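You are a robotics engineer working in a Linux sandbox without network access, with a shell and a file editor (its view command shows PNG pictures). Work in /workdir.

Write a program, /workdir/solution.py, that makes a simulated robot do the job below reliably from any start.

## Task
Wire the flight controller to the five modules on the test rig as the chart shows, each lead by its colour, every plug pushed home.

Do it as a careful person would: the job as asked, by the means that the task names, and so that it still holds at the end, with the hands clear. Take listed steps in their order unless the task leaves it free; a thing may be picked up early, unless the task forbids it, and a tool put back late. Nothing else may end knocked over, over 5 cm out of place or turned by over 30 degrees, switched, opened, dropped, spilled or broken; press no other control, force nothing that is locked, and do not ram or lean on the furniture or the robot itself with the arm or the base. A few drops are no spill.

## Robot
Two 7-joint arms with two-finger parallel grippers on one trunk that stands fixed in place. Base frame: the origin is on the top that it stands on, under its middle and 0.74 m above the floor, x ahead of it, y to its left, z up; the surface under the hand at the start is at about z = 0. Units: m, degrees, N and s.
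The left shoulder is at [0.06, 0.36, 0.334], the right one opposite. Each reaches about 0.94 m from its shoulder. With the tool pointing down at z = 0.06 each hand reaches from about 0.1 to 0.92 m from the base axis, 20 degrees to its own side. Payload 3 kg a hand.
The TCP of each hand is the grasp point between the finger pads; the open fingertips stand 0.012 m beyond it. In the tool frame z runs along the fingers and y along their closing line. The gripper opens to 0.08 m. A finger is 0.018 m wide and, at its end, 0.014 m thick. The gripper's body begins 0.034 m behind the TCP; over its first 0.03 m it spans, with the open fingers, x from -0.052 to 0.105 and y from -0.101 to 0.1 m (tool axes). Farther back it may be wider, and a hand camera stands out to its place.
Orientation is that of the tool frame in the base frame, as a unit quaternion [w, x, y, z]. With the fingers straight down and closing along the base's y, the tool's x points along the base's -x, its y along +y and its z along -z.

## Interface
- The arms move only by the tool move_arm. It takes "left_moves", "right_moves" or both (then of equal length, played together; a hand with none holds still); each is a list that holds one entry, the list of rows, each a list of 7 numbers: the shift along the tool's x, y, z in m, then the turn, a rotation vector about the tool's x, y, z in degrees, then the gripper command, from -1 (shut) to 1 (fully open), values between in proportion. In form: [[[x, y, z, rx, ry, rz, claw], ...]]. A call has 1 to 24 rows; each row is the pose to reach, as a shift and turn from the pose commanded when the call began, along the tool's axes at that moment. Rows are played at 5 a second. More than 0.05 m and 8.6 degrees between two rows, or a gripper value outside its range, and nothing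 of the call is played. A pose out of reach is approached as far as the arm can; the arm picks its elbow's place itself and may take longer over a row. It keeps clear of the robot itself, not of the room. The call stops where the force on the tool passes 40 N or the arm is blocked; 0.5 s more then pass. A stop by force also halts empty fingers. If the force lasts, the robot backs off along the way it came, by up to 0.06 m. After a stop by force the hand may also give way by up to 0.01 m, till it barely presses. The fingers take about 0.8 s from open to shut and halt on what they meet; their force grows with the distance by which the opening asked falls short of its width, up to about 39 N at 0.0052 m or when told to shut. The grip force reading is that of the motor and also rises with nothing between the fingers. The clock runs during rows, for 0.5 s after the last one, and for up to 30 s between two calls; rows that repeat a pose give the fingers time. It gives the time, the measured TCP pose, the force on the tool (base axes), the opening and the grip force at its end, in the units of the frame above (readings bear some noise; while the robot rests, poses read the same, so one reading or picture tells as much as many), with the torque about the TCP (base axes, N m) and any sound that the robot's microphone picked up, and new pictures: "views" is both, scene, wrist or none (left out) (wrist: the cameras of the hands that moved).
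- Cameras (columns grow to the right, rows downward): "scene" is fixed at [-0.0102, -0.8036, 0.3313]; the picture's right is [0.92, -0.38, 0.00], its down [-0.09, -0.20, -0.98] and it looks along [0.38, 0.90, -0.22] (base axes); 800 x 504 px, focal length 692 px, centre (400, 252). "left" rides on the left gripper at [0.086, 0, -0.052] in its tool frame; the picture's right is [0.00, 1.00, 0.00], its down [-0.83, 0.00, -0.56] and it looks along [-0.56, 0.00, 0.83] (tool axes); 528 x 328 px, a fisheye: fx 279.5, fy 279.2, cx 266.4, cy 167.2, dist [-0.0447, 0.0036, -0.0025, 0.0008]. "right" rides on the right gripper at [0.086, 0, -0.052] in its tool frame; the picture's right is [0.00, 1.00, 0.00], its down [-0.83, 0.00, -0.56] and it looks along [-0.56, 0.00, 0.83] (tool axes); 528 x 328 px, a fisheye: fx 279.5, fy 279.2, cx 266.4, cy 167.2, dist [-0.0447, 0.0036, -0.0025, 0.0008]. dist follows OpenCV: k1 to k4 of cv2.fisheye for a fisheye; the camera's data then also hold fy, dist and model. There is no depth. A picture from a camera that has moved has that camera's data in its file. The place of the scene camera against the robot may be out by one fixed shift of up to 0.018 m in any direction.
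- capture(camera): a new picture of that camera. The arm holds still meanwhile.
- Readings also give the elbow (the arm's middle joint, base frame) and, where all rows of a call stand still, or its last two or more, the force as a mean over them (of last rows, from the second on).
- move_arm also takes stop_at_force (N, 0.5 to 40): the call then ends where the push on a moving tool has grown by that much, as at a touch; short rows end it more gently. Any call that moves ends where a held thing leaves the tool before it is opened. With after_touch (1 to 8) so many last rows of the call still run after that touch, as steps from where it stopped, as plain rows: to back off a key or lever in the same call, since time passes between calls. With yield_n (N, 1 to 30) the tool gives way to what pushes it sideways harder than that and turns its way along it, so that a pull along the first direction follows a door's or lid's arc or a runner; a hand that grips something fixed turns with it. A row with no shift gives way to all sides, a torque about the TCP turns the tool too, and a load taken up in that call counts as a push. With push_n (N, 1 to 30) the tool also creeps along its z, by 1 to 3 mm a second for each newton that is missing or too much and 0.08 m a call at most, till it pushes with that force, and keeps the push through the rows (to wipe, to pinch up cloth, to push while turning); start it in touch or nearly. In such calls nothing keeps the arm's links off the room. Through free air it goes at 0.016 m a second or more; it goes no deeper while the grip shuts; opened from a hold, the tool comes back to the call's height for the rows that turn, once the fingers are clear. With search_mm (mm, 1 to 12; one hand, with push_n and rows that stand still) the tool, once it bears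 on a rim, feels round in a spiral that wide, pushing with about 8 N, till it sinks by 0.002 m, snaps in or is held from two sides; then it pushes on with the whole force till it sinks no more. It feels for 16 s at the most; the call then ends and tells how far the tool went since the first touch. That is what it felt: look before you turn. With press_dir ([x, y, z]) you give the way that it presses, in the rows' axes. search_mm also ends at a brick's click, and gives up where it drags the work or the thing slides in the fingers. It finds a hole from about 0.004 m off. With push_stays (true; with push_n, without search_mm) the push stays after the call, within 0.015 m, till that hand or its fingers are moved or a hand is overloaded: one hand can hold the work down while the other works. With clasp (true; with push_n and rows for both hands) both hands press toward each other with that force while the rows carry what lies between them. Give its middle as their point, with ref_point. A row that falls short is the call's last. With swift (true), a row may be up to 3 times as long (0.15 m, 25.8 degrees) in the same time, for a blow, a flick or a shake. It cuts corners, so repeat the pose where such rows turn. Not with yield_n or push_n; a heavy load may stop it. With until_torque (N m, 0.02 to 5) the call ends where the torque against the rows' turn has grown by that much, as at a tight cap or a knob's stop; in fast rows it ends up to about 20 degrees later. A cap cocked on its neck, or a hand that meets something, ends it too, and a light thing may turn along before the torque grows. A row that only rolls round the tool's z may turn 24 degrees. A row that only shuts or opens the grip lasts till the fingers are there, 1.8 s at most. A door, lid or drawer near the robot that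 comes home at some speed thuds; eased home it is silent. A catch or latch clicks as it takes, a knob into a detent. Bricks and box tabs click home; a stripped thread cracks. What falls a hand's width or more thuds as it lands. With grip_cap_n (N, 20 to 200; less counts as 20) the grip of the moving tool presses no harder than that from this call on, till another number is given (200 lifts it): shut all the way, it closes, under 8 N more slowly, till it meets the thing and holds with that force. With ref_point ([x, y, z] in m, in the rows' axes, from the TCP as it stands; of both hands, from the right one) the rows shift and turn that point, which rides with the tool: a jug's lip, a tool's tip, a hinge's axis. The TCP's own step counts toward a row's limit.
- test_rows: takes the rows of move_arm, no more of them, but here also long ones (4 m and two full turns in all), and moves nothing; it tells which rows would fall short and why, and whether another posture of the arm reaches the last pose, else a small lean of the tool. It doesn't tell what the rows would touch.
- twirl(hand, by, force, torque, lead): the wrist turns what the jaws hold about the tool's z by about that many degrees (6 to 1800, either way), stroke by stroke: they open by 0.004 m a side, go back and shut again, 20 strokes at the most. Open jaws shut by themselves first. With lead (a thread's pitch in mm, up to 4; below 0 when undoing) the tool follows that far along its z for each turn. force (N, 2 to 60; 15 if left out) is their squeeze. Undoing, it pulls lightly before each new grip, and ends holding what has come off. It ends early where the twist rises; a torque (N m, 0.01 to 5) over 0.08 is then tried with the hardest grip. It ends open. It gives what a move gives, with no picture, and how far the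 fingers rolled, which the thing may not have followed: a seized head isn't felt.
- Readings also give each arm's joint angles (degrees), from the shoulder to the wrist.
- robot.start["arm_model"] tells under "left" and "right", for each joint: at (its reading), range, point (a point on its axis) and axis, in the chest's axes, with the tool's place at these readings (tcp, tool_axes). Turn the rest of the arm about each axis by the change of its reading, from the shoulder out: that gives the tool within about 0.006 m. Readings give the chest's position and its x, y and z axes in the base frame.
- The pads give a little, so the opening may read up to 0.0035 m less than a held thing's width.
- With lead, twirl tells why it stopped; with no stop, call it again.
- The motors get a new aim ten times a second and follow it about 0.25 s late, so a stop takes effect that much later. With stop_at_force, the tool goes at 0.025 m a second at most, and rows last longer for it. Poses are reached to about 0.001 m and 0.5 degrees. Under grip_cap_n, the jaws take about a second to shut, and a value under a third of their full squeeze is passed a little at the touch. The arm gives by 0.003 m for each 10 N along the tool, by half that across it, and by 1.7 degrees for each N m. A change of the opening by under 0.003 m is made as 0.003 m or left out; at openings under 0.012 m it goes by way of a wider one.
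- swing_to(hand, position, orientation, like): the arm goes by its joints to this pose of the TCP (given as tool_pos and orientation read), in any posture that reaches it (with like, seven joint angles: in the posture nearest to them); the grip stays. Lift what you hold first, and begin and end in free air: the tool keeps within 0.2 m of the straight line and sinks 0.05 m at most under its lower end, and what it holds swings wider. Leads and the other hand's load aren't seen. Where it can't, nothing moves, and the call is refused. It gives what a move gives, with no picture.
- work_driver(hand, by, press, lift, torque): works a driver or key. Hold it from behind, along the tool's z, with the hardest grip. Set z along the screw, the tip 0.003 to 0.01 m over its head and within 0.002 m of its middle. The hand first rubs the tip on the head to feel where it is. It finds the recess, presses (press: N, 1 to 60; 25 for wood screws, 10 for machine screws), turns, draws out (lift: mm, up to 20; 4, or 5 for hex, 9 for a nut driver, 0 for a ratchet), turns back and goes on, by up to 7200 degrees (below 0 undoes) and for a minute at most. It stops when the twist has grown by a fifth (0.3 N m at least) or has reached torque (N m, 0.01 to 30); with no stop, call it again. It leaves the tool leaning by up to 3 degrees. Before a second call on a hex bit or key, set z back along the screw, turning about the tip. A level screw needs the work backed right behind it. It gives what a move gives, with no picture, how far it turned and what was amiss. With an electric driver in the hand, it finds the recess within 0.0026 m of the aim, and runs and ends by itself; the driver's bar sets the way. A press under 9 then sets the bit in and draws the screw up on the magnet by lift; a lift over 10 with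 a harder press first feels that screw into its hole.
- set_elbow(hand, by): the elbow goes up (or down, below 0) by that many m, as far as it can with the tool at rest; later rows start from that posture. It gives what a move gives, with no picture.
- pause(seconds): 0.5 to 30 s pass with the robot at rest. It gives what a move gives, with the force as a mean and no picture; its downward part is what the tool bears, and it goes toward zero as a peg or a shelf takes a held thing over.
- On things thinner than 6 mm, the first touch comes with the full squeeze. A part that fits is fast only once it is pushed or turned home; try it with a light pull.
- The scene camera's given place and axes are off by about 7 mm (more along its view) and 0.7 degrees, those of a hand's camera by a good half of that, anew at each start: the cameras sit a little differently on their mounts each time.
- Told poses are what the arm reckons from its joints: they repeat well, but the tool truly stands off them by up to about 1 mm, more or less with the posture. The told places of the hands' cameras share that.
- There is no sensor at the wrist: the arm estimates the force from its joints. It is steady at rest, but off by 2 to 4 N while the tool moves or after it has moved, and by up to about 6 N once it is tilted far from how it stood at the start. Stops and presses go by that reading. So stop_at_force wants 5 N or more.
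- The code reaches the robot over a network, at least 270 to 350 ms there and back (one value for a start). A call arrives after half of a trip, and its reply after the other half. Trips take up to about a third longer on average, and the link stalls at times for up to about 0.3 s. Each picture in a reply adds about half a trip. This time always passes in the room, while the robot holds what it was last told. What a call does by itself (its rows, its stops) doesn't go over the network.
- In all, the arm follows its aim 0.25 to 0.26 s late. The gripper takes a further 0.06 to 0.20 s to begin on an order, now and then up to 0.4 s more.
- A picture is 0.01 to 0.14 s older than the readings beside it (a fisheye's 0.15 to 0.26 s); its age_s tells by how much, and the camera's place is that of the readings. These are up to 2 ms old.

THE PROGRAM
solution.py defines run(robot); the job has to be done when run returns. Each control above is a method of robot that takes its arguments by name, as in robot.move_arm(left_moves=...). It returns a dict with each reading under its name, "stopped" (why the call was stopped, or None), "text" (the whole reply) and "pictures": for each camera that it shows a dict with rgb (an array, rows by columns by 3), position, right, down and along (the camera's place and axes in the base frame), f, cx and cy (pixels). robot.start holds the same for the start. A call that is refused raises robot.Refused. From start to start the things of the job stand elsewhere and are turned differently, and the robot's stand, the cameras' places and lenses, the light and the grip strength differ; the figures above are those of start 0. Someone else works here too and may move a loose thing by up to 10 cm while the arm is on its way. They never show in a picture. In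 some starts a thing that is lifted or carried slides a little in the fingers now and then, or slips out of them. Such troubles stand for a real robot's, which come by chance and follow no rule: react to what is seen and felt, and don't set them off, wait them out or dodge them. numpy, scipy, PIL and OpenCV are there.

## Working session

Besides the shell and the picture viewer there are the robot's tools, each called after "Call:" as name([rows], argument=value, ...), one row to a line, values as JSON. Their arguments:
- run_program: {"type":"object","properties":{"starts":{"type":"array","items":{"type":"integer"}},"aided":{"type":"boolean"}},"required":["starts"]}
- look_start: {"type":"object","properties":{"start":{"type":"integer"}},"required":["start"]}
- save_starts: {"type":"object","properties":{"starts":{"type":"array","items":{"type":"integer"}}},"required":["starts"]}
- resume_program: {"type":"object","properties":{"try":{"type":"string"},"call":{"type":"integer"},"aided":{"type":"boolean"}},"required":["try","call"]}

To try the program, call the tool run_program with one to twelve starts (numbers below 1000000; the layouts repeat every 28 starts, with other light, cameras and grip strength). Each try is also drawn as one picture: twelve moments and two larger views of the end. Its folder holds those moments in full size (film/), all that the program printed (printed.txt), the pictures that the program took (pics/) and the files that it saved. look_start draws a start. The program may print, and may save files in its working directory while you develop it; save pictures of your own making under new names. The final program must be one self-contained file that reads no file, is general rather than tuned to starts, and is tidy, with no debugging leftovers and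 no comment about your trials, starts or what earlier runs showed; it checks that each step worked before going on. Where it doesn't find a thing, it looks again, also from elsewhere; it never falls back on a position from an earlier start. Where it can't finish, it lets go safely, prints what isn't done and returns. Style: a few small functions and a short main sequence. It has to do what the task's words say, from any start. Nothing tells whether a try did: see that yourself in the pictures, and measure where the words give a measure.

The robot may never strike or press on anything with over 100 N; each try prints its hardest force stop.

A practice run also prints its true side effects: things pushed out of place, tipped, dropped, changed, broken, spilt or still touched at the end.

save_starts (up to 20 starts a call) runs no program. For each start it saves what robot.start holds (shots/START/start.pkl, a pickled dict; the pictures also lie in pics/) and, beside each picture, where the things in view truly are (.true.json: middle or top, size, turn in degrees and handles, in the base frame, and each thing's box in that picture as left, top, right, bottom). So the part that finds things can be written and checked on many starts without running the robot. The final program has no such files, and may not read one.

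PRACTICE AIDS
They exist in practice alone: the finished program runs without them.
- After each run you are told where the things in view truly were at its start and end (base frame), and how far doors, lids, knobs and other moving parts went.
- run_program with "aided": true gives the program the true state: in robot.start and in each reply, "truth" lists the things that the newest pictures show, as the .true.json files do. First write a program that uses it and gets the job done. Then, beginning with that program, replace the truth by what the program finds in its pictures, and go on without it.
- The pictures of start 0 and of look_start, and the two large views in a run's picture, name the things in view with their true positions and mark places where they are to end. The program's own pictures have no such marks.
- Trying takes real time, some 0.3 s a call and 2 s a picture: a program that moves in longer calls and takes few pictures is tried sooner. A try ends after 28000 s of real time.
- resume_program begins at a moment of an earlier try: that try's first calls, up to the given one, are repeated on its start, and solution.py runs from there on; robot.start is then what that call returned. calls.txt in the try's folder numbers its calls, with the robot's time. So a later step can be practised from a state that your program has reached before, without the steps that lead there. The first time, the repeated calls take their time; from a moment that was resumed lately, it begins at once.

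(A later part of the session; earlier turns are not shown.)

```bash
cd /workdir && ls dev dev/parts && wc -l dev/parts/*.py && cat dev/build.py
```

```text
dev:
build.py
bv.py
cal.py
cal2.py
common.py
cv.py
det.py
e1.py
e2.py
e3.py
e4.py
ed.py
hv.py
lay.pkl
lay.py
lib.py
ls.py
m2.py
mkx.py
motion.py
parts
parts_v2
parts_v3
parts_v4
parts_v5
parts_v6
parts_v7
parts_v8
parts_v9
pu.py
rmap.py
show.py
solution_v3.py
solution_v4.py
sv.py
sv2.py
sweep.py
sweep2.py
t.py
t1.py
t10.py
t11.py
t12.py
t13.py
t14.py
t15.py
t16.py
t17.py
t18.py
t19.py
t2.py
t3.py
t4.py
t5.py
t6.py
t7.py
t8.py
t9.py
tl.py
v1.py
x_crept.py
x_go.py
x_home.py
x_lift.py
x_look.py
x_post.py
x_reach.py
x_room.py
x_tip.py
x_tow.py

dev/parts:
a_base.py
b_arms.py
c_table.py
d_hand.py
e_plan.py
z_dev.py
  153 dev/parts/a_base.py
  292 dev/parts/b_arms.py
  109 dev/parts/c_table.py
  402 dev/parts/d_hand.py
  385 dev/parts/e_plan.py
   52 dev/parts/z_dev.py
 1393 total
import sys,glob,re
P='/workdir/dev/parts/'
core=''.join(open(f).read() for f in sorted(glob.glob(P+'[a-e]_*.py')))
if len(sys.argv)>1 and sys.argv[1]=='final':
    out=''.join(l for l in core.splitlines(True) if not l.rstrip().endswith('# DEV'))
else:
    out=core+open(P+'z_dev.py').read()+(open(sys.argv[1]).read() if len(sys.argv)>1 else '')
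compile(out,'s','exec'); open('/workdir/solution.py','w').write(out); print(len(out.splitlines()),'lines')
```

```bash
cd /workdir && cat dev/parts/e_plan.py
```

```text
# ---------------------------------------------------------------- what to do next

# A plug goes into its socket or, without one, onto the spot.
Step = namedtuple("Step", "plug grasp socket spot hoist", defaults=[None] * 4)


def standing_out(views, colour, index):
    """How far the back of a plug in this socket stands from the face, or None without a plug."""
    view = min(views, key=lambda view: abs(view.camera[1, 3] - SOCKETS[index].y))
    xs = np.arange(-0.008, -0.05, -0.0001)
    top = grid(xs, (-0.006, -0.005, 0.005, 0.006), (HALF_HEIGHT,)) + socket_place(index)
    fill = view.sample(view.mask(colour), top).reshape(len(xs), -1).mean(1)
    if fill[(xs < -0.012) & (xs > -0.022)].mean() < 0.6:
        return None
    return -xs[np.argmax((fill < 0.5) & (xs < -0.02))]


def survey(arms, wiring, station):
    """Looks down; gives the table's map and how far the plugs seen in their sockets stand out."""
    x, y, z, tilt = ((-0.03, 0, 0.26, -30), (-0.1, 0.04, 0.26, -15),
                     (-0.08, -0.04, 0.3, -28))[station]
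    poses = {hand: {"middle": tool([x, y + 0.12 * side, z], 0, tilt),
                    "end": tool([x, y + 0.35 * side, z], 0, tilt),
                    "beside": tool([0.05, y + 0.48 * side, z], 0, -10)}
             for hand, side in SIDES.items()}
    for hand in sorted(SIDES, key=lambda hand: SIDES[hand] * arms.at(hand)[1, 3]):
        arms.swing(hand, poses[hand]["end"])
    arms.openings = {hand: 0.08 for hand in SIDES}
    views = []
    for left, right in (("middle", "beside"), ("beside", "middle"), ("end", "end")):
        views += arms.look({"left": poses["left"][left], "right": poses["right"][right]})
    table = Table(views, (-0.36, -0.62), (0.22, 0.62), 0.0015)
    outs = [standing_out(views, colour, index) for index, colour in enumerate(wiring)]
    note("survey", table=table, views=views, outs=[o and round(o * 1000, 1) for o in outs], wiring=wiring, latched=arms.latched)  # DEV
    return table, {index: out for index, out in enumerate(outs) if out is not None}


def tilts_for(index):
    """The leans of the hand that suit a socket, or laying a plug down; the best first."""
    if index is None:
        return [4, -10, 14, -20, 25]
    return [tilt for tilt in (12, 0, 22, 25) if tilt >= SOCKETS[index].tilt + 3]


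def at_socket(index, tilt=None):
    """The hand's pose when it has pushed a plug into this socket."""
    tilt = tilts_for(index)[0] if tilt is None else tilt
    return tool(socket_place(index) + [-0.017, 0, 0.008], 0, tilt)


def target(step):
    """The hand's pose at the end of the step."""
    if step.socket is not None:
        return at_socket(step.socket, step.grasp.tilt)
    turn = 100 * np.sign(step.grasp.turn) if abs(step.grasp.turn) > 90 else 0
    return grasp_pose(step.spot, step.grasp._replace(turn=turn))


def route(step):
    """The poses that the hand passes in the step."""
    start, goal = grasp_pose(step.plug, step.grasp), target(step)
    return [above(start), start, *carry_path(start, goal, step.hoist), goal]


class Planner:
    """So that no loose plug gets shut in under a lead that is plugged in, the leads are first
    laid beside the rig, the topmost first, and then fetched and wired one by one."""

    def __init__(self, arms, table, wiring, seated):
        self.arms, self.table, self.seated = arms, table, seated
        self.ends = {c: [i for i, colour in enumerate(wiring) if colour == c] for c in LEADS}
        self.empty = {c: [i for i in self.ends[c] if i not in seated] for c in LEADS}
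        self.unwired = [c for c in LEADS if self.empty[c]]
        self.loose = {c: plugs[:len(self.empty[c])] for c in self.unwired
                      if (plugs := list(filter(self.is_loose, table.plugs(c))))}
        self.in_front = [c for c, plugs in self.loose.items() if len(self.empty[c]) == 2
                         and not any(plug.x > 0.04 for plug in plugs)]
        self.spots = cache(self.spots)

    def is_loose(self, plug):
        """Whether what looks like a plug is neither in a socket nor part of an arm's foot."""
        return (all(np.hypot(plug.x + 0.01, plug.y - SOCKETS[index].y) > 0.02
                    for index in self.seated.intersection(self.ends[plug.colour]))
                and all(np.hypot(*(plug[1:3] - self.arms.foot(hand))) > 0.11 for hand in SIDES))

    def other_end(self, plug):
        others = [(p.x, p.y) for p in self.loose[plug.colour] if p != plug]
        others += [(-0.034, SOCKETS[i].y) for i in self.ends[plug.colour] if i in self.seated]
        return others[0] if others else (min(plug.x - 0.05, -0.15), plug.y)

    def next_lead(self, failures):
        """A half wired lead, else one to be laid aside, else the next from the middle out;
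        a lead that keeps giving trouble has to wait."""
        def rank(colour):
            outer = max(abs(SOCKETS[index].y) for index in self.ends[colour])
            burden = sum(min(max(self.table.lies_on(other, colour)
                                 - self.table.lies_on(colour, other), 0), 8)
                         for other in self.loose if other != colour) / 8
            if len(self.empty[colour]) == 1:
                return burden
            if colour in self.in_front:
                far_out = any(abs(plug.y) > RIG_END for plug in self.loose[colour])
                return 20 + burden - outer - 0.3 * far_out
            return 40 + burden + outer

        return min(self.loose, key=lambda colour: rank(colour) + len(failures[colour]) ** 2 / 3)

    def own_socket(self, plug):
        """The socket that leaves the lead untwisted: its cord keeps the curl that it lay in."""
        def curl(end):
            x, y = np.subtract(self.other_end(end), end[1:3])
            return np.sin(np.arctan2(y, x) - np.radians(end.heading))

        right = sum(curl(end) if end == plug else -curl(end) for end in self.loose[plug.colour]) > 0
        return self.ends[plug.colour][int(right)]

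    def spots(self, colour, index, y, anchor, swerve=0.0):
        """Places near y for a plug on its way to a socket, each with the trouble of fetching it.
        The lead's other end is at anchor; by swerve its cord turns the plug away from there."""
        rows = grid(np.arange(-0.23, -0.09, 0.015), y + np.arange(-0.12, 0.13, 0.02))
        ways = rows[:, :2] - anchor
        rows[:, 2] = swerve * np.degrees(np.arctan2(ways[:, 1], ways[:, 0]))
        spans = np.linalg.norm(ways, axis=1)
        costs = (3 * self.table.nearness(other_than(colour), rows[:, :2]) + 2 * abs(rows[:, 1] - y)
                 + 20 * abs(spans - spans.clip(0.21 if swerve else 0.08, 0.27))
                 + 2 * ramp(rows[:, 0] + self.arms.rig[0, 3], 0.3, 0.18) ** 2
                 + ramp(rows[:, 0], -0.11, -0.095) * abs(rows[:, 2]) / 35)
        spots = []
        for cost, row in zip(costs, rows):
            fetches = [[tool([*row[:2], CARRY_Z], row[2], tilt), at_socket(index, tilt)]
                       for tilt in tilts_for(index)[:2]]
            strain = min(self.arms.strain(hand, poses) for hand, poses in product(SIDES, fetches))
            spots.append((cost + strain, Plug(colour, *row)))
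        return sorted(spots)

    def free_spot(self, plug, y, hand):
        """The trouble of laying a plug down near y with this hand, and the best place for it."""
        spots = self.spots(plug.colour, self.empty[plug.colour][0], y, self.other_end(plug))
        return min((cost + self.arms.strain(hand, [tool([spot.x, spot.y, CARRY_Z], 0, 15)]), spot)
                   for cost, spot in spots[:40])

    def landing(self, colour, hand, first):
        """The trouble of plugging one end in with this hand, and the best place for the other."""
        second, = set(self.ends[colour]) - {first}
        spots = self.spots(colour, second, SOCKETS[second].y, (-0.055, SOCKETS[first].y), 0.5)
        return min((cost + self.arms.strain(hand, laying_out((x, y), at_socket(first))), (x, y))
                   for cost, (_, x, y, *_) in spots[:40])

    def hoisting(self, plug, hand, landing):
        """The trouble and the way of lifting a lead so that its other plug is dragged little."""
        ideal = laid([*self.other_end(plug), plug.heading], grid((0.085,), (0,)))[0, 0]
        top = self.arms.within(hand, (min(ideal[0], 0), ideal[1]), 0)
        return 10 * np.linalg.norm(top - ideal), Hoist(tuple(top), landing)

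    def parking(self, plug, hand):
        """The trouble and the step of laying a lead beside the rig, on this hand's side."""
        places = grid((0.13,), SIDES[hand] * np.arange(0.44, 0.565, 0.01))[:, :2]
        costs = (6 * self.table.nearness(other_than(plug.colour), places)
                 + 8 * (abs(places[:, 1]) - 0.44))
        x, y = places[costs.argmin()]
        first = self.own_socket(plug)
        later = self.landing(plug.colour, hand, first)[0] + min(
            self.arms.strain(hand, [off_rig(goal, CARRY_Z), goal])
            for goal in (at_socket(first, tilt) for tilt in tilts_for(first)))
        drag, hoist = self.hoisting(plug, hand, (x - 0.3, y - 0.03 * SIDES[hand]))
        step = Step(plug, spot=Plug(plug.colour, x, y, 0), hoist=hoist)
        return costs.min() + min(later, 8) + drag, step

    def first_end(self, plug, hand, first):
        """The trouble and the step of plugging one end in, the other landing before its socket."""
        cost, landing = self.landing(plug.colour, hand, first)
        drag, hoist = self.hoisting(plug, hand, landing)
        twisted = first != self.own_socket(plug)
        return cost + drag + 10 * twisted, Step(plug, socket=first, hoist=hoist)

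    def aims(self, plug, hand):
        """What this hand might do with the plug, each with its trouble."""
        empty = self.empty[plug.colour]
        if len(empty) == 1:
            cost, spot = self.free_spot(plug, SOCKETS[empty[0]].y, hand)
            return [(0, Step(plug, socket=empty[0])), (cost + 3, Step(plug, spot=spot))]
        cost, step = self.parking(plug, hand)
        if plug.colour in self.in_front and len(self.in_front) > 1:
            return [(cost, step)]
        aims = [self.first_end(plug, hand, first) for first in empty]
        return aims + [(cost + 4, step)] * (plug.colour in self.in_front)

    def grasps(self, aim, hand):
        """The grips that keep the hand clear of the rig, each with its trouble."""
        plug, entry = aim.plug, way_in(self.table, aim.plug)
        awkward = (3 * covered(self.table, plug) + 2 * crowding(self.table, plug).sum()
                   + abs(plug.heading) / 90)
        turns = list(dict.fromkeys(-np.clip(plug.heading, -turn, turn) for turn in (0, 12, 25)))
        if aim.spot and not aim.hoist and abs(plug.heading) > 90:
            turns.append(-180 * np.sign(plug.heading))
        for (count, tilt), turn in product(enumerate(tilts_for(aim.socket)), turns):
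            grasp = Grasp(hand, tilt, turn)
            if all(clear_of_rig(grasp_pose(plug, grasp, along=a), self.seated) for a in (0, entry)):
                yield awkward + 0.25 * count + min(abs(turn), 40) / 30, grasp

    def steps(self, colour, failed):
        """The ways to go on with a lead, the best first; those like one that failed come later."""
        found = []
        for plug, hand in product(self.loose[colour], SIDES):
            for cost, aim in self.aims(plug, hand):
                for trouble, grasp in self.grasps(aim, hand):
                    step = aim._replace(grasp=grasp)
                    strain = self.arms.strain(hand, route(step))
                    repeats = sum(alike(step, other) for other in failed if other)
                    if strain < 12:
                        found.append((cost + trouble + strain + repeats, step))
        found.sort(key=lambda option: option[0])
        note("options", best=[(round(c, 1), s) for c, s in found[:1]], loose=[p for v in self.loose.values() for p in v])  # DEV
        return [step for _, step in found]


def alike(step, other):
    """From 0 for steps with different plugs to 2 for the same step."""
    same_plug = np.hypot(step.plug.x - other.plug.x, step.plug.y - other.plug.y) < 0.02
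    return same_plug * (0.5 + 0.5 * (step.grasp.hand == other.grasp.hand)
                        + 0.5 * (step.grasp == other.grasp) + 0.5 * (step.socket == other.socket))


# ---------------------------------------------------------------- the job

def bring(arms, planner, step, plug, table, tries):
    """Picks the plug up and plugs it in or lays it down."""
    hand = step.grasp.hand
    try:
        if step.socket is not None:
            plug = look_from_behind(arms, plug, step.grasp)
        held = pick(arms, plug, step.grasp, table, planner.seated, tries)
        if step.socket is None:
            return lay_down(arms, hand, target(step), step.hoist)
        try:
            check_lean(held, plug.colour, step.socket)
            goal = holding(held, socket_place(step.socket) - [0.017, 0, 0])
            carry(arms, hand, carry_path(arms.at(hand), goal, step.hoist))
            plug_in(arms, hand, plug.colour, step.socket, held)
        except Setback:
            if holds_plug(arms, hand):
                _, spot = planner.free_spot(step.plug, SOCKETS[step.socket].y, hand)
                lay_down(arms, hand, grasp_pose(spot, step.grasp._replace(turn=0)))
            raise
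        planner.seated.add(step.socket)
    finally:
        let_go(arms, hand)


def pull_clear(arms, planner, plug, tries):
    """Moves a plug that cannot be gripped where it lies, by the cord; each try differently."""
    viewer = min(SIDES, key=lambda hand: arms.strain(hand, [viewpoint(plug)]))
    seen, table = look_closely(arms, viewer, plug)
    spots = {hand: planner.free_spot(plug, plug.y, hand)[1] for hand in SIDES}
    random = np.random.default_rng(tries)
    ways = [(cost + arms.strain(hand, poses) + random.uniform(0, 0.1 * tries), hand, action, poses)
            for hand in SIDES
            for action, options in ((tow, tows(table, seen, planner.seated, spots[hand])),
                                    (rake, rakes(table, seen, planner.seated)))
            for cost, poses in options]
    ways.sort(key=lambda way: way[0])
    for hand, group in groupby(ways[:15], lambda way: way[1]):
        arms.take_turn(hand, plug.x, plug.y)
        for _, _, action, poses in group:
            if arms.reaches(hand, poses):
                try:
                    return action(arms, hand, poses)
                finally:
                    let_go(arms, hand)
    raise Setback(f"the {plug.colour} lead offers no hold")


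def advance(arms, planner, colour, failed):
    """Takes the best step with a lead that the arm can do; a plug that stays put after two steps
    is moved by its cord. failed collects the steps tried since the lead last got on."""
    steps, plugs = planner.steps(colour, failed), planner.loose[colour]
    troubled = steps[0].plug if steps and len(failed) < 4 else plugs[len(failed) % len(plugs)]
    if steps and len(failed) > 1 and all(failed[-2:]) and alike(steps[0], failed[-1]):
        steps = []
    failed.append(steps[0] if steps else None)
    for (hand, plug), group in groupby(steps[:10], lambda step: (step.grasp.hand, step.plug)):
        seen, table = look_closely(arms, hand, plug)
        for step in group:
            if (leaning_clear(table, seen, step.grasp, planner.seated)
                    and arms.reaches(hand, route(step._replace(plug=seen)))):
                failed[-1] = step
                note("step", step=step)  # DEV
                bring(arms, planner, step, seen, table, len(failed))
                if step.socket is not None or step.hoist:
                    failed.clear()
                return
    pull_clear(arms, planner, troubled, len(failed))


def press_home(arms, colour, index, out):
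    """Grips a plug that may have come loose and pushes it again; tells whether it could."""
    plug = Plug(colour, HALF_LENGTH - out, SOCKETS[index].y, 0, z=SOCKET_Z)
    goal = grasp_pose(plug, Grasp(None, tilts_for(index)[0], 0))
    hand = min(SIDES, key=lambda hand: arms.strain(hand, [goal]))
    arms.take_turn(hand, -0.06, plug.y)
    arms.openings[hand] = 0.027
    note("again", index=index, out=out * 1000)  # DEV
    try:
        if (arms.move({hand: moved(goal, [-0.03, 0, 0.06])})
                and arms.move({hand: moved(goal, [-0.005, 0, 0.025])}, stop_at_force=12)
                and arms.move({hand: goal}, stop_at_force=12)):
            arms.grip(hand, 0)
            if arms.width(hand) > 0.015:
                press(arms, hand, np.linalg.inv(goal) @ plug_frame(plug), 0.0025)
                return True
        return False
    finally:
        arms.grip(hand, 0.027)
        let_go(arms, hand)


class Progress:
    """Which sockets hold a plug, and which of these plugs may not be home."""

    def __init__(self):
        self.seated, self.doubtful, self.crept, self.pressed = set(), set(), set(), set()
        self.outs, self.first_outs = {}, defaultdict(dict)

    def update(self, outs, station, latched):
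        """A plug is in doubt if it stands out farther than when first seen from this station;
        all are while fewer have been heard to snap home than are in the sockets."""
        self.seated.update(outs)
        if latched < len(self.seated):
            self.seated.intersection_update(outs)
        self.outs.update(outs)
        self.crept.update(index for index, out in outs.items()
                          if out > self.first_outs[index].setdefault(station, out) + 0.0008)
        unheard = self.seated - self.pressed if latched < len(self.seated) else set()
        self.doubtful = self.crept & self.seated | unheard

    def confirm(self, index):
        self.pressed.add(index)
        self.crept.discard(index)
        self.first_outs[index].clear()

    def report(self):
        empty = set(range(len(SOCKETS))) - self.seated
        for trouble, indices in (("Not plugged in", empty), ("Perhaps not home", self.doubtful)):
            if indices:
                print(f"{trouble}: {', '.join(SOCKETS[index].name for index in sorted(indices))}.")
        if not empty and not self.doubtful:
            print("All five leads are plugged in.")


def wire(arms, wiring, progress):
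    """Works plug by plug, each time from a new look; at the end doubtful plugs are pressed."""
    failures, presses, misses, colour = defaultdict(list), Counter(), 0, None
    for rounds_left in range(45, -1, -1):
        station = (misses + len(failures[colour])) % 3
        table, outs = survey(arms, wiring, station)
        progress.update(outs, station, arms.latched)
        planner = Planner(arms, table, wiring, progress.seated)
        to_press = [index for index in progress.doubtful if presses[index] < 2]
        if not rounds_left or misses > 3 or not (planner.unwired or to_press):
            return
        try:
            if planner.loose and (len(planner.loose) == len(planner.unwired) or misses > 1):
                misses, colour = 0, planner.next_lead(failures)
                advance(arms, planner, colour, failures[colour])
            elif planner.unwired:
                misses += 1
            else:
                index = max(to_press, key=progress.outs.get)
                presses[index] += 1
                if press_home(arms, wiring[index], index, progress.outs[index]):
                    progress.confirm(index)
        except (Setback, arms.robot.Refused) as setback:
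            print(f"Trying again: {setback}.")


def run(robot):
    arms, progress = Arms(robot), Progress()
    try:
        find_rig(arms)
        wire(arms, read_chart(arms), progress)
    except (Setback, robot.Refused) as setback:
        print(f"Giving up: {setback}.")
    for hand in SIDES:
        arms.step_aside(hand)
    progress.report()
```

```bash
cd /workdir && ls -d */ | tail -20; ls -d tries/* 2>/dev/null | tail -14; cat dev/tl.py; cat dev/parts/z_dev.py
```

```text
dev/
pics/
runs/
shots/
start0/
import sys,re,glob
# usage: tl.py RUN [from to] : one line per cycle
d=glob.glob('/workdir/runs/'+sys.argv[1]+('*' if '_' not in sys.argv[1] else ''))[0]
a,b=(int(sys.argv[2]),int(sys.argv[3])) if len(sys.argv)>3 else (0,9999)
line='';nt=0;pu=[]
def flush():
    global line,nt,pu
    if line: print(line+(' tests-%d'%nt if nt else ''))
    line='';nt=0
for l in open(d+'/notes.txt'):
    n=int(l.split()[0]); t=l.split(None,1)[1].strip()
    if not a<=n<=b: continue
    t=re.sub(r' s[\d.]+\)',')',t)
    if t.startswith('survey'):
        flush(); o=re.search(r'outs:\((.*?)\)',t).group(1).split(); line='%d %s L%s'%(n,''.join('.' if x=='None' else '#' for x in o),re.search(r'latched:(\S+)',t).group(1))
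    elif t.startswith('options'):
        m=re.search(r'best:\(\((\S+) ',t); line+=' $'+(m.group(1) if m else 'none')
    elif t.startswith('step'): line+=' '+t[10:].replace('left','L').replace('right','R')
    elif t.startswith('behind'):
        m=re.search(r'back:\[(\S+) (\S+)\]',t); line+=' b?' if not m else ' b%s'%m.group(2) if abs(float(m.group(2)))>1 else ''
    elif t.startswith('refused'): line+=' REFUSED'
    elif t.startswith('pick'): line+=(' crowd'+re.search(r'crowd:(.*)',t).group(1) if '[0 0]' not in t else '')+(' e'+re.search(r'entry:(\S+)',t).group(1) if not re.search(r'entry:-?0 ',t) else '')
    elif t.startswith(('gripped','pinched')):
        w=float(re.search(r'width:(\S+)',t).group(1))*1e3
        if abs(w-17.1)>.5: line+=' %s%.1f'%(t[0],w)
    elif t.startswith('held'):
        m=re.search(r'back:\[(\S+) (\S+)\] pitch:(\S+)',t); 
        if max(abs(float(m.group(1))),abs(float(m.group(2))))>2.2 or abs(float(m.group(3)))>5: line+=' held(%s,%s,%s)'%m.groups()
    elif t.startswith('sight') and 'None' in t: line+=' nohole'
    elif t.startswith('feel'): line+=' feel'+re.search(r'depth:(\S+)',t).group(1)
    elif t.startswith('push'):
        pu.append(t)
        if 'snap:True' in t: line+=' SNAP%d/%s'%(len(pu),re.search(r'force:\[(\S+)',t).group(1)); pu=[]
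    elif t.startswith('! test_rows'): nt+=1
    elif t.startswith('! move missed'):
        m=re.search(r'missed (\w)\w+:\(\[(.*?)\] \[(.*?)\] \[(.*?)\]',t); g,w,f=([float(x) for x in m.group(i).split()] for i in (2,3,4))
        line+=' [%d>%d,%d,%d short%d F%d,%d,%d]'%(n,*[x*1e3 for x in g],1e3*sum(x*x for x in w[:3])**.5,*f)
    elif t.startswith('! move_arm'):
        if 'limit at' in t: line+=' !!'+re.search(r'limit at (\d+)',t).group(1)+'N'
        elif 'changed by' in t: line+=' !f'
        elif 'out of reach' in t: line+=' !reach('+(re.search(r': ([^:;]*); short',t) or re.search('(.)',t)).group(1)[-18:]+')'
        elif 'heard' not in t: line+=' !'+t[11:70]
        if 'heard' in t: line+=' '+re.search(r"heard[^']*",t).group(0)
    elif t.startswith('swing'): line+=' SWING'
    elif t.startswith('PRINT'): line+=' => '+t[6:].replace('Trying again: ','')[:34]
flush()


# DEVHOOKS
import pickle as _pk, os as _os
_LOG = []; _TXT = []; _ST = dict(n=0, arms=None)
_COL = dict(red=(255, 0, 0), yellow=(255, 255, 0), green=(0, 255, 0), blue=(60, 60, 255), white=(255, 255, 255), black=(0, 0, 0))
_print = print
def print(*a):
    _say('PRINT ' + ' '.join(map(str, a))); _print('[%d]' % _ST['n'], *a)
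def _say(s):
    with open('notes.txt', 'a') as f: f.write('%3d %s\n' % (_ST['n'], s))
def _f(v):
    if isinstance(v, Plug): return '%s(%.0f,%.0f,%.0f s%.2f)' % (v.colour[0], v.x * 1e3, v.y * 1e3, v.heading, v.score)
    if isinstance(v, Step): return '%s %s %s%s' % (_f(v.plug), _f(v.grasp), v.socket if v.spot is None else '>%.0f,%.0f' % (v.spot.x * 1e3, v.spot.y * 1e3), ' ^%.0f,%.0f' % tuple(np.array(v.hoist[1]) * 1e3) if v.hoist else '')
    if isinstance(v, Grasp): return '%s/%d/%d' % (v.hand, v.tilt, v.turn)
    if isinstance(v, np.ndarray): return '[' + ' '.join('%.3g' % (round(x, 4)) for x in v.ravel()) + ']'
    if isinstance(v, (float, np.floating)): return '%.3g' % v
    if isinstance(v, (list, tuple)): return '(' + ' '.join(map(_f, v)) + ')'
    if isinstance(v, dict): return ' '.join('%s:%s' % (k, _f(x)) for k, x in v.items())
    return str(v)
def _plain(v):
    if isinstance(v, View): return dict(hand=v.hand, camera=v.camera, pic=v.lens)
    if isinstance(v, (list, tuple)): return [_plain(x) for x in v]
    if isinstance(v, dict): return {k: _plain(x) for k, x in v.items()}
    return v
def note(tag, **k):
    arms = k.pop('arms', None); k.pop('table', None); A = _ST['arms']
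    if 'hand' in k: k['at'] = A.at(k['hand'])
    if tag in ('gripped', 'survey', 'sight', 'carried'): k['J'] = ' | '.join(' '.join('%d' % a for a in A.reading[h + '_joint angles']) for h in ([k['hand']] if 'hand' in k else SIDES))
    if tag == 'survey': k['t'] = int(A.reading['clock'])
    with open('log.pkl', 'ab') as f: _pk.dump(dict(_plain(k), tag=tag, n=_ST['n'], truth=_ST.get('truth'), rig=A.rig), f)
    _say(tag + ' ' + _f({a: b for a, b in k.items() if a not in ('views', 'expected', 'rig', 'mounts', 'wiring', 'seen', 'at', 'hand')}))
class _Proxy:
    def __init__(s, r): s._r = r; s.start = r.start; s.Refused = r.Refused; _ST['aided'] = 'truth' in r.start
    def __getattr__(s, name):
        def call(**k):
            d = getattr(s._r, name)(**k); _ST['n'] += 1
            if d.get('truth'): _ST['truth'] = d['truth']
            extra = [l[:150] for l in d['text'].split('\n') if l.startswith('heard') and 'snap' not in l or ('reach' in l or 'short' in l) and 'every row' not in l]
            if name != 'set_elbow' and (d.get('stopped') or extra): _say('   ! %s %s %s' % (name, d.get('stopped') or '', extra))
            return d
        return call
_run, _init, _move = run, Arms.__init__, Arms.move
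def _init2(s, r): _init(s, r); _ST['arms'] = s
def _move2(s, goals, *a, **k):
    ok = _move(s, goals, *a, **k)
    if not ok: _say('   ! move missed ' + _f({h: (g[:3, 3], row_between(s.at(h), g), s.force(h)) for h, g in goals.items()}))
    return ok
Arms.__init__, Arms.move = _init2, _move2
def run(robot):
    _run(_Proxy(robot))
    _print('clock', _ST['arms'].reading['clock'], 'calls', _ST['n'])
```

```bash
cd /workdir && cat dev/parts/a_base.py dev/parts/b_arms.py
```

```text
"""Wires the flight controller to the five modules on the test rig as the chart shows.

All places are in the rig's frame: x points into the sockets, whose faces lie at x = 0,
y to the left and z up from the table. Lengths are in metres, angles in degrees.
"""
from collections import Counter, defaultdict, namedtuple
from functools import cache
from itertools import groupby, product

import cv2
import numpy as np
from scipy import ndimage
from scipy.optimize import least_squares
from scipy.spatial.transform import Rotation

SIDES = {"left": 1, "right": -1}
OTHER = {"left": "right", "right": "left"}
SHOULDERS = {"left": (0.06, 0.36, 0.334), "right": (0.06, -0.36, 0.334)}  # in the base frame
WRIST = (0, 0, -0.207)  # in the tool's frame
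HUES = {"red": 2, "orange": 23, "yellow": 49, "green": 131, "blue": 222, "purple": 270}
LEADS = ("red", "yellow", "green", "blue", "white")

# The rig's sockets from left to right; tilt is how far the hand has to lean back there
# to pass under what stands on the module.
Socket = namedtuple("Socket", "name y tilt")
SOCKETS = (Socket("GPS module", 0.2705, 21), Socket("RADIO", 0.185, 6), Socket("CAM", 0.105, -4),
           Socket("GPS", 0.065, -4), Socket("BAT", 0.025, -4), Socket("RX", -0.015, -4),
           Socket("VTX", -0.055, -4), Socket("CAMERA", -0.135, 5), Socket("VIDEO", -0.21, 16),
           Socket("POWER", -0.285, -4))
SOCKET_Z = 0.036
RIG_END = 0.33

# A plug's frame lies in the middle of its body, with x toward the metal tip.
HALF_LENGTH, HALF_WIDTH, HALF_HEIGHT = 0.013, 0.009, 0.007
TIP = 0.023
RELIEF_RADIUS = 0.0035


class Setback(Exception):
    """A step did not work; the job goes on from a new look at the table."""


# ---------------------------------------------------------------- geometry

def frame(position, rotation):
    result = np.eye(4)
    result[:3, :3], result[:3, 3] = rotation, position
    return result


def pose(position, yaw=0.0, pitch=0.0):
    return frame(position, Rotation.from_euler("ZY", [yaw, -pitch], degrees=True).as_matrix())


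def tool(position, yaw=0.0, tilt=0.0):
    """Pose of a hand whose fingers point down, leaning ahead by tilt, its camera behind."""
    return pose(position, yaw, tilt) @ np.diag([-1.0, 1, -1, 1])


def moved(start, shift):
    return frame(start[:3, 3] + shift, start[:3, :3])


def at_height(start, z):
    return frame([*start[:2, 3], z], start[:3, :3])


def apply(transform, points):
    return np.asarray(points) @ transform[:3, :3].T + transform[:3, 3]


def row_between(start, goal):
    step = np.linalg.inv(start) @ goal
    return np.r_[step[:3, 3], Rotation.from_matrix(step[:3, :3]).as_rotvec(degrees=True)]


def grid(xs, ys, zs=(0.0,)):
    return np.array(list(product(xs, ys, zs)))


def ramp(value, low, high):
    return np.clip((value - low) / (high - low), 0, 1)


def maximise(score, start, spread, count=600, rounds=8):
    """Random search that narrows round the best row; score rates many rows at once."""
    random = np.random.default_rng(0)
    best, spread = np.array(start, float), np.array(spread, float)
    for _ in range(rounds):
        rows = np.vstack([best, best + random.uniform(-1, 1, (count, len(best))) * spread])
        scores = score(rows)
        best, spread = rows[scores.argmax()], spread * 0.6
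    return best, scores.max()


# ---------------------------------------------------------------- pictures

class View:
    """A hand camera's picture, white-balanced on the table, and the place it was taken from."""

    def __init__(self, hand, picture):
        self.hand, self.lens, self.masks = hand, picture, {}
        axes = np.stack([picture["right"], picture["down"], picture["along"]], 1)
        self.told = self.camera = frame(picture["position"], axes)
        rgb = picture["rgb"].astype(np.float32)
        self.rgb = rgb / np.median(rgb[20:200, 100:430].reshape(-1, 3), 0).clip(1)
        value = self.rgb.max(2)
        ground = ndimage.percentile_filter(value[2::4, 2::4], 58, 15)
        self.contrast = value / (cv2.resize(ground, value.shape[::-1]) + 0.01)

    def place(self, rig, mount):
        """Puts the camera into the rig's frame, corrected for the way it sits on its hand."""
        error = frame(mount[:3], Rotation.from_rotvec(mount[3:]).as_matrix())
        self.camera = np.linalg.inv(rig) @ self.told @ error
        return self

    def pixels(self, points):
        x, y, z = np.moveaxis(apply(np.linalg.inv(self.camera), points), -1, 0)
        radius = np.hypot(x, y) + 1e-12
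        angle = np.arctan2(radius, z)
        scale = angle * np.polyval([*self.lens["dist"][::-1], 1], angle ** 2) / radius
        return np.stack([self.lens["cx"] + self.lens["f"] * scale * x,
                         self.lens["cy"] + self.lens["fy"] * scale * y], -1)

    def sample(self, image, points):
        u, v = np.moveaxis(self.pixels(points), -1, 0)
        return ndimage.map_coordinates(image, [v, u], order=1)

    def sees(self, points):
        """Whether the points are in the picture and not behind the open fingers."""
        u, v = np.moveaxis(self.pixels(points), -1, 0)
        off = abs(u - self.lens["cx"])
        return (off < 225) & (v > 2) & (v < np.where(off < 65, 290, 220))

    def mask(self, colour):
        """How much each pixel looks like this colour, from 0 to 1."""
        if colour not in self.masks:
            hue, saturation, value = cv2.split(cv2.cvtColor(self.rgb, cv2.COLOR_RGB2HSV))
            if colour in HUES:
                off = abs((hue - HUES[colour] + 180) % 360 - 180)
                wide = 1.8 if colour in ("green", "blue") else 1
                mask = (ramp(off / wide, 17, 10) * ramp(saturation, 0.2, 0.4)
                        * ramp(value, 0.15, 0.3))
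            elif colour == "white":
                mask = ramp(self.contrast, 1.12, 1.33) * ramp(saturation, 0.3, 0.18)
            elif colour == "pale":
                mask = ramp(value, 0.3, 0.55) * ramp(saturation, 0.33, 0.2)
            else:
                mask = ramp(self.contrast, 0.6, 0.35)
            self.masks[colour] = mask.astype(np.float32)
        return self.masks[colour]


# ---------------------------------------------------------------- arms

class Arms:
    """Moves the hands in the rig's frame and keeps the newest readings."""

    def __init__(self, robot):
        self.robot, self.reading = robot, robot.start
        self.rig = np.eye(4)
        self.mounts = {hand: np.zeros(6) for hand in SIDES}
        self.openings = {hand: 0.08 for hand in SIDES}
        self.latched = 0

    def keep(self, reading):
        """Takes a new reading and counts the plugs heard to snap home or pop out."""
        self.reading = reading
        sounds = " ".join(line for line in reading["text"].splitlines() if line.startswith("heard"))
        self.latched += sounds.count("snap") - sounds.count("pop")

    def at(self, hand):
        turn = Rotation.from_quat(np.roll(self.reading[hand + "_orientation"], -1))
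        return np.linalg.inv(self.rig) @ frame(self.reading[hand + "_tool_pos"], turn.as_matrix())

    def force(self, hand):
        return self.reading[hand + "_ft_force"] @ self.rig[:3, :3]

    def width(self, hand):
        return self.reading[hand + "_grip_width"]

    def moves(self, rows):
        return {hand + "_moves": [[[*map(float, row), self.openings[hand] / 0.04 - 1]
                                   for row in rows[hand]]] for hand in rows}

    def play(self, rows, views="none", **options):
        """Plays rows of shifts and turns; tells whether they ran to their end."""
        self.keep(self.robot.move_arm(**self.moves(rows), views=views, **options))
        return not self.reading["stopped"]

    def move(self, goals, step=0.04, rest=0, **options):
        """Takes hands to their goals along straight lines; tells whether they got there."""
        for _ in range(6):
            ways = {hand: row_between(self.at(hand), goal) for hand, goal in goals.items()}
            count = int(max(max(np.linalg.norm(way[:3]) / step, np.linalg.norm(way[3:]) / 8)
                            for way in ways.values())) + 1
            shares = np.minimum(np.arange(1, count + rest + 1) / count, 1)[:24, None]
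            if not self.play({hand: shares * way for hand, way in ways.items()}, **options):
                return False
            if shares[-1] == 1:
                break
        misses = [row_between(self.at(hand), goal) for hand, goal in goals.items()]
        return all(np.linalg.norm(m[:3]) < 0.012 and np.linalg.norm(m[3:]) < 3 for m in misses)

    def shift(self, hand, way, step=0.02, rest=0, **options):
        """Shifts the hand's commanded pose, whatever presses on it."""
        row = np.r_[way @ self.at(hand)[:3, :3], 0, 0, 0]
        count = int(np.linalg.norm(way) / step) + 1
        shares = np.minimum(np.arange(1, count + rest + 1) / count, 1)[:, None]
        return self.play({hand: shares * row}, **options)

    def grip(self, hand, opening):
        self.openings[hand] = opening
        self.play({hand: np.zeros((4, 6))})

    def look(self, goals, **options):
        """Moves the hands, lets them settle and gives their cameras' views."""
        self.move(goals, rest=3, views="wrist", **options)
        return [View(hand, self.reading["pictures"][hand]).place(self.rig, self.mounts[hand])
                for hand in goals]

    def reaches(self, hand, poses):
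        rows = [row_between(self.at(hand), goal) for goal in poses]
        return "every row is in reach" in self.robot.test_rows(**self.moves({hand: rows}))["text"]

    def foot(self, hand):
        return apply(np.linalg.inv(self.rig), SHOULDERS[hand])[:2]

    def posture(self, hand, goal):
        """For a pose: the wrist's distance from the shoulder, the first and last joint's angle."""
        place = self.rig @ goal
        way = apply(place, WRIST) - SHOULDERS[hand]
        x, y, z = way @ place[:3, :3]
        first = -SIDES[hand] * np.degrees(np.arctan2(way[1], way[0]))
        yaw = np.degrees(np.arctan2(-place[0, 1], place[1, 1]))
        return np.hypot(np.hypot(x, y) - 0.088, z), first, first + SIDES[hand] * yaw

    def strain(self, hand, poses):
        """The trouble that the arm has with these poses: 0 where it is at ease, 6 at its limits."""
        span, _, last = np.array([self.posture(hand, goal) for goal in poses]).T
        parts = np.array([apply(goal, [[0, 0, 0], WRIST]) for goal in poses])
        room = np.linalg.norm(parts[..., :2] - self.foot(OTHER[hand]), axis=2).min(1)
        return 6 * max(0, np.max([(0.36 - span) / 0.14, (span - 0.62) / 0.09, (last - 80) / 39,
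                                  (0.32 - room) / 0.12])) ** 4

    def within(self, hand, place, near):
        """The nearest place in easy reach, off the other arm and at least so far from its foot."""
        for arm, least, most in ((OTHER[hand], 0.32, np.inf), (hand, near, 0.64)):
            foot = self.foot(arm)
            distance = np.linalg.norm(place - foot)
            place = foot + (place - foot) / distance * np.clip(distance, least, most)
        return place

    def over(self, hand, x, y):
        """A pose high above the table, as near to this place as the arm is at ease."""
        return tool([*self.within(hand, (x, y), 0.42), 0.33])

    def swing(self, hand, goal):
        """Goes to a pose high up; the arm, which winds itself up over many moves, is unwound."""
        start = self.at(hand)
        high = self.over(hand, *start[:2, 3])
        for rise in (high, frame(high[:3, 3], start[:3, :3]), at_height(start, high[2, 3])):
            if self.at(hand)[2, 3] < 0.25:
                self.move({hand: rise})
        _, first, last = self.posture(hand, goal)
        place = self.rig @ goal
        turn = np.roll(Rotation.from_matrix(place[:3, :3]).as_quat(), 1)
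        try:
            self.keep(self.robot.swing_to(hand=hand, position=place[:3, 3].tolist(),
                                          orientation=turn.tolist(),
                                          like=[first, 0, 0, 125, 0, 60, last]))
        except self.robot.Refused:
            note("refused", hand=hand)  # DEV
            self.move({hand: goal})

    def step_aside(self, hand):
        aside = np.linalg.inv(self.rig) @ tool([0.34, 0.66 * SIDES[hand], 0.33])
        if np.linalg.norm((self.at(hand) - aside)[:3, 3]) > 0.03:
            self.swing(hand, aside)

    def take_turn(self, hand, x, y):
        """Brings one hand high above a place and the other out of its way."""
        self.step_aside(OTHER[hand])
        self.swing(hand, self.over(hand, x, y))


# ---------------------------------------------------------------- the rig

def socket_place(index):
    return np.array([0, SOCKETS[index].y, SOCKET_Z])


def largest_patch(mask, least, bridge=1):
    patches, _ = ndimage.label(ndimage.binary_closing(mask > 0.5, np.ones((bridge, 1))))
    sizes = np.bincount(patches.ravel(), minlength=2)[1:]
    return patches == sizes.argmax() + 1 if sizes.max() >= least else None


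def spot_module(views, colour):
    """Where on the table the module of this colour stands, roughly, or None."""
    x, y = np.meshgrid(np.arange(0.2, 0.6, 0.003), np.arange(-0.65, 0.65, 0.003))
    points = np.stack([x, y, np.full_like(x, 0.045)], -1)
    masks = [view.sample(view.mask(colour), points) * view.sees(points) for view in views]
    patch = largest_patch(max(masks, key=np.sum), 150)
    return None if patch is None else points[patch, :2].mean(0)


def spot_rig(arms, x, y):
    """Places the rig roughly by its purple RADIO and orange POWER modules, if both show."""
    arms.rig, arms.mounts = np.eye(4), {hand: np.zeros(6) for hand in SIDES}
    arms.move({hand: at_height(arms.at(hand), 0.37) for hand in SIDES})
    radio, power = SOCKETS[1].y, SOCKETS[9].y
    views = arms.look({"left": tool([x, y + radio, 0.3]), "right": tool([x, y + power, 0.3])})
    purple, orange = spot_module(views, "purple"), spot_module(views, "orange")
    if purple is None or orange is None:
        return False
    span = purple - orange
    middle = pose([*(purple + orange) / 2, 0], np.degrees(np.arctan2(-span[0], span[1])))
    arms.rig = middle @ pose([-0.018, -(radio + power) / 2, 0])
    note("rough", views=views, place=arms.rig[:2, 3], x=x, y=y)  # DEV
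    return abs(np.linalg.norm(span) - (radio - power)) < 0.03


def find_socket(view, place, reach):
    """Where a socket's hole and bright rim show on the rig's face, near place, or None."""
    cell = 0.00025
    u, v = view.pixels(place)
    scale = np.linalg.norm(view.pixels(place + cell * np.eye(3)[1:]) - (u, v), axis=1)
    if not (15 < u < 513 and 8 < v < 318) or scale.min() < 0.17:
        return None
    extra = round(reach / cell)
    y, z = np.meshgrid(np.arange(-35 - extra, 36 + extra) * cell,
                       np.arange(-19 - extra, 20 + extra) * cell)
    face = view.sample(view.rgb.mean(2), place + np.stack([0 * y, y, z], -1))
    outside = np.maximum(abs(y) - 0.0064, abs(z) - 0.00265)[extra:-extra, extra:-extra]
    rim, wall = (ramp(outside - edge, -cell / 2, cell / 2) for edge in (0, 0.0009))
    patterns = [ndimage.gaussian_filter(rim + (shade - 1) * wall, 0.75 / scale[::-1])
                for shade in (0, 0.25, 0.5, 1)]
    match = np.max([cv2.matchTemplate(face, pattern.astype(np.float32), cv2.TM_CCOEFF_NORMED)
                    for pattern in patterns], 0)
    j, i = np.unravel_index(match.argmax(), match.shape)
    if match[j, i] < 0.75 or min(i, j) == 0 or max(i, j) == 2 * extra:
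        return None
    peaks = [(a - c) / (2 * (a - 2 * b + c))
             for a, b, c in (match[j, i - 1:i + 2], match[j - 1:j + 2, i])]
    return place + np.array([0, i + peaks[0] - extra, j + peaks[1] - extra]) * cell


def fit_rig(arms, views, reaches):
    """Fits the rig's place and the way each camera sits on its hand to views of the sockets;
    tells whether enough sockets bear the fit out."""
    rough = arms.rig

    def adopt(values):
        arms.rig = rough @ pose([values[0], values[1], 0], np.degrees(values[2]))
        arms.mounts = dict(zip(SIDES, values[3:].reshape(2, 6)))
        for view in views:
            view.place(arms.rig, arms.mounts[view.hand])

    def misses(values):
        adopt(values)
        pixels = [view.pixels(place) - pixel for view, place, pixel in sightings]
        return np.r_[np.ravel(pixels), values[3:] * np.tile(np.repeat([75, 43], 3), 2)]

    values = np.concatenate([np.zeros(3), *arms.mounts.values()])
    for reach in reaches:
        adopt(values)
        sightings = [(view, place, view.pixels(found))
                     for view, place in product(views, map(socket_place, range(len(SOCKETS))))
                     if (found := find_socket(view, place, reach)) is not None]
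        values = least_squares(misses, values, loss="soft_l1", f_scale=0.5, x_scale=0.001).x
    good = np.linalg.norm(misses(values)[:-12].reshape(-1, 2), axis=1) < 1.5
    counts = Counter(sighting[0].hand for sighting, fits in zip(sightings, good) if fits)
    note("calibrated", values=values * 1000, counts=counts, total=len(good), rig=arms.rig, mounts=arms.mounts, views=views)  # DEV
    return counts[views[-1].hand] >= 10


def calibrate(arms):
    """Each hand views the sockets from afar and then from as near as a plug will be held."""
    views = []
    for hand, side in SIDES.items():
        arms.take_turn(hand, -0.06, 0)
        for x, y, z, yaw, tilt in ((-0.075, 0.03, 0.2, 0, -10), (-0.13, 0.2, 0.1, -35, 10),
                                   (-0.065, 0.22, 0.09, 0, 20), (-0.13, 0, 0.1, 35, 10),
                                   (-0.15, 0, 0.12, 0, 25), (-0.07, 0.02, 0.09, 0, 15)):
            views += arms.look({hand: tool([x, -side * y, z], -side * yaw, tilt)})
        if not fit_rig(arms, views, (0.018, 0.008, 0.003)):
            return False
        for index, tilt in ((4, 22), (4 + side, 12), (4 + 2 * side, 22)):
            place = socket_place(index) + [-0.022, 0, 0.008]
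            views += arms.look({hand: tool(place, 0, tilt)}, step=0.02)
        arms.move({hand: tool([-0.06, 0, 0.1], 0, 15)})
        if not fit_rig(arms, views, (0.003,)):
            return False
    return True


def find_rig(arms):
    for x, y in ((0.34, -0.05), (0.36, 0.03), (0.36, -0.14), (0.26, -0.05), (0.42, -0.05)):
        if spot_rig(arms, x, y) and calibrate(arms):
            return
    raise Setback("the rig and its sockets were not found")


# ---------------------------------------------------------------- the chart

def chart_colours(view):
    """The colours of the ten lines under the chart's boxes, from left to right, or None."""
    def on_chart(y, up):
        return np.stack([0.11 + 0.585 * up, y, 0.81 * up], -1)

    y, up = np.meshgrid(np.arange(-0.32, 0.32, 0.001), np.arange(0.14, 0.34, 0.001))
    feet = []
    for colour in ("purple", "orange"):
        box = largest_patch(view.sample(view.mask(colour), on_chart(y, up)), 400, 15)
        if box is None:
            return None
        feet.append([y[box].mean(), np.percentile(up[box], 2)])
    share, below = np.meshgrid(np.arange(-0.23, 1.07, 0.002), np.linspace(0.007, 0.013, 7))
    line = feet[0] + share[..., None] * np.subtract(feet[1], feet[0])
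    strip = on_chart(line[..., 0], line[..., 1] - below)
    shade = view.sample(view.rgb.min(2), strip).mean(0)
    ink = shade < 0.88 * ndimage.percentile_filter(shade, 80, 61)
    lines, _ = ndimage.label(ndimage.binary_closing(ink, np.ones(13)))
    colours = []
    for part, in ndimage.find_objects(lines):
        shares = {c: view.sample(view.mask(c), strip[:, part]).mean() for c in LEADS if c in HUES}
        colours.append(max(shares, key=shares.get) if max(shares.values()) > 0.2 else "white")
    note("chart", colours=colours, views=[view])  # DEV
    if sorted(colours[2:7]) == sorted(colours[:2] + colours[7:]) == sorted(LEADS):
        return colours
    return None


def read_chart(arms):
    """The colour of the lead that the chart shows for each socket."""
    for hand, y, z in (("right", 0, 0.32), ("right", -0.04, 0.3), ("left", 0, 0.32),
                       ("left", 0.05, 0.3), ("right", 0.08, 0.35), ("left", -0.08, 0.35)):
        arms.take_turn(hand, -0.06, y)
        wiring = chart_colours(*arms.look({hand: tool([0.02, y, z], 0, 26)}))
        if wiring:
            return wiring
    raise Setback("the chart could not be read")
```

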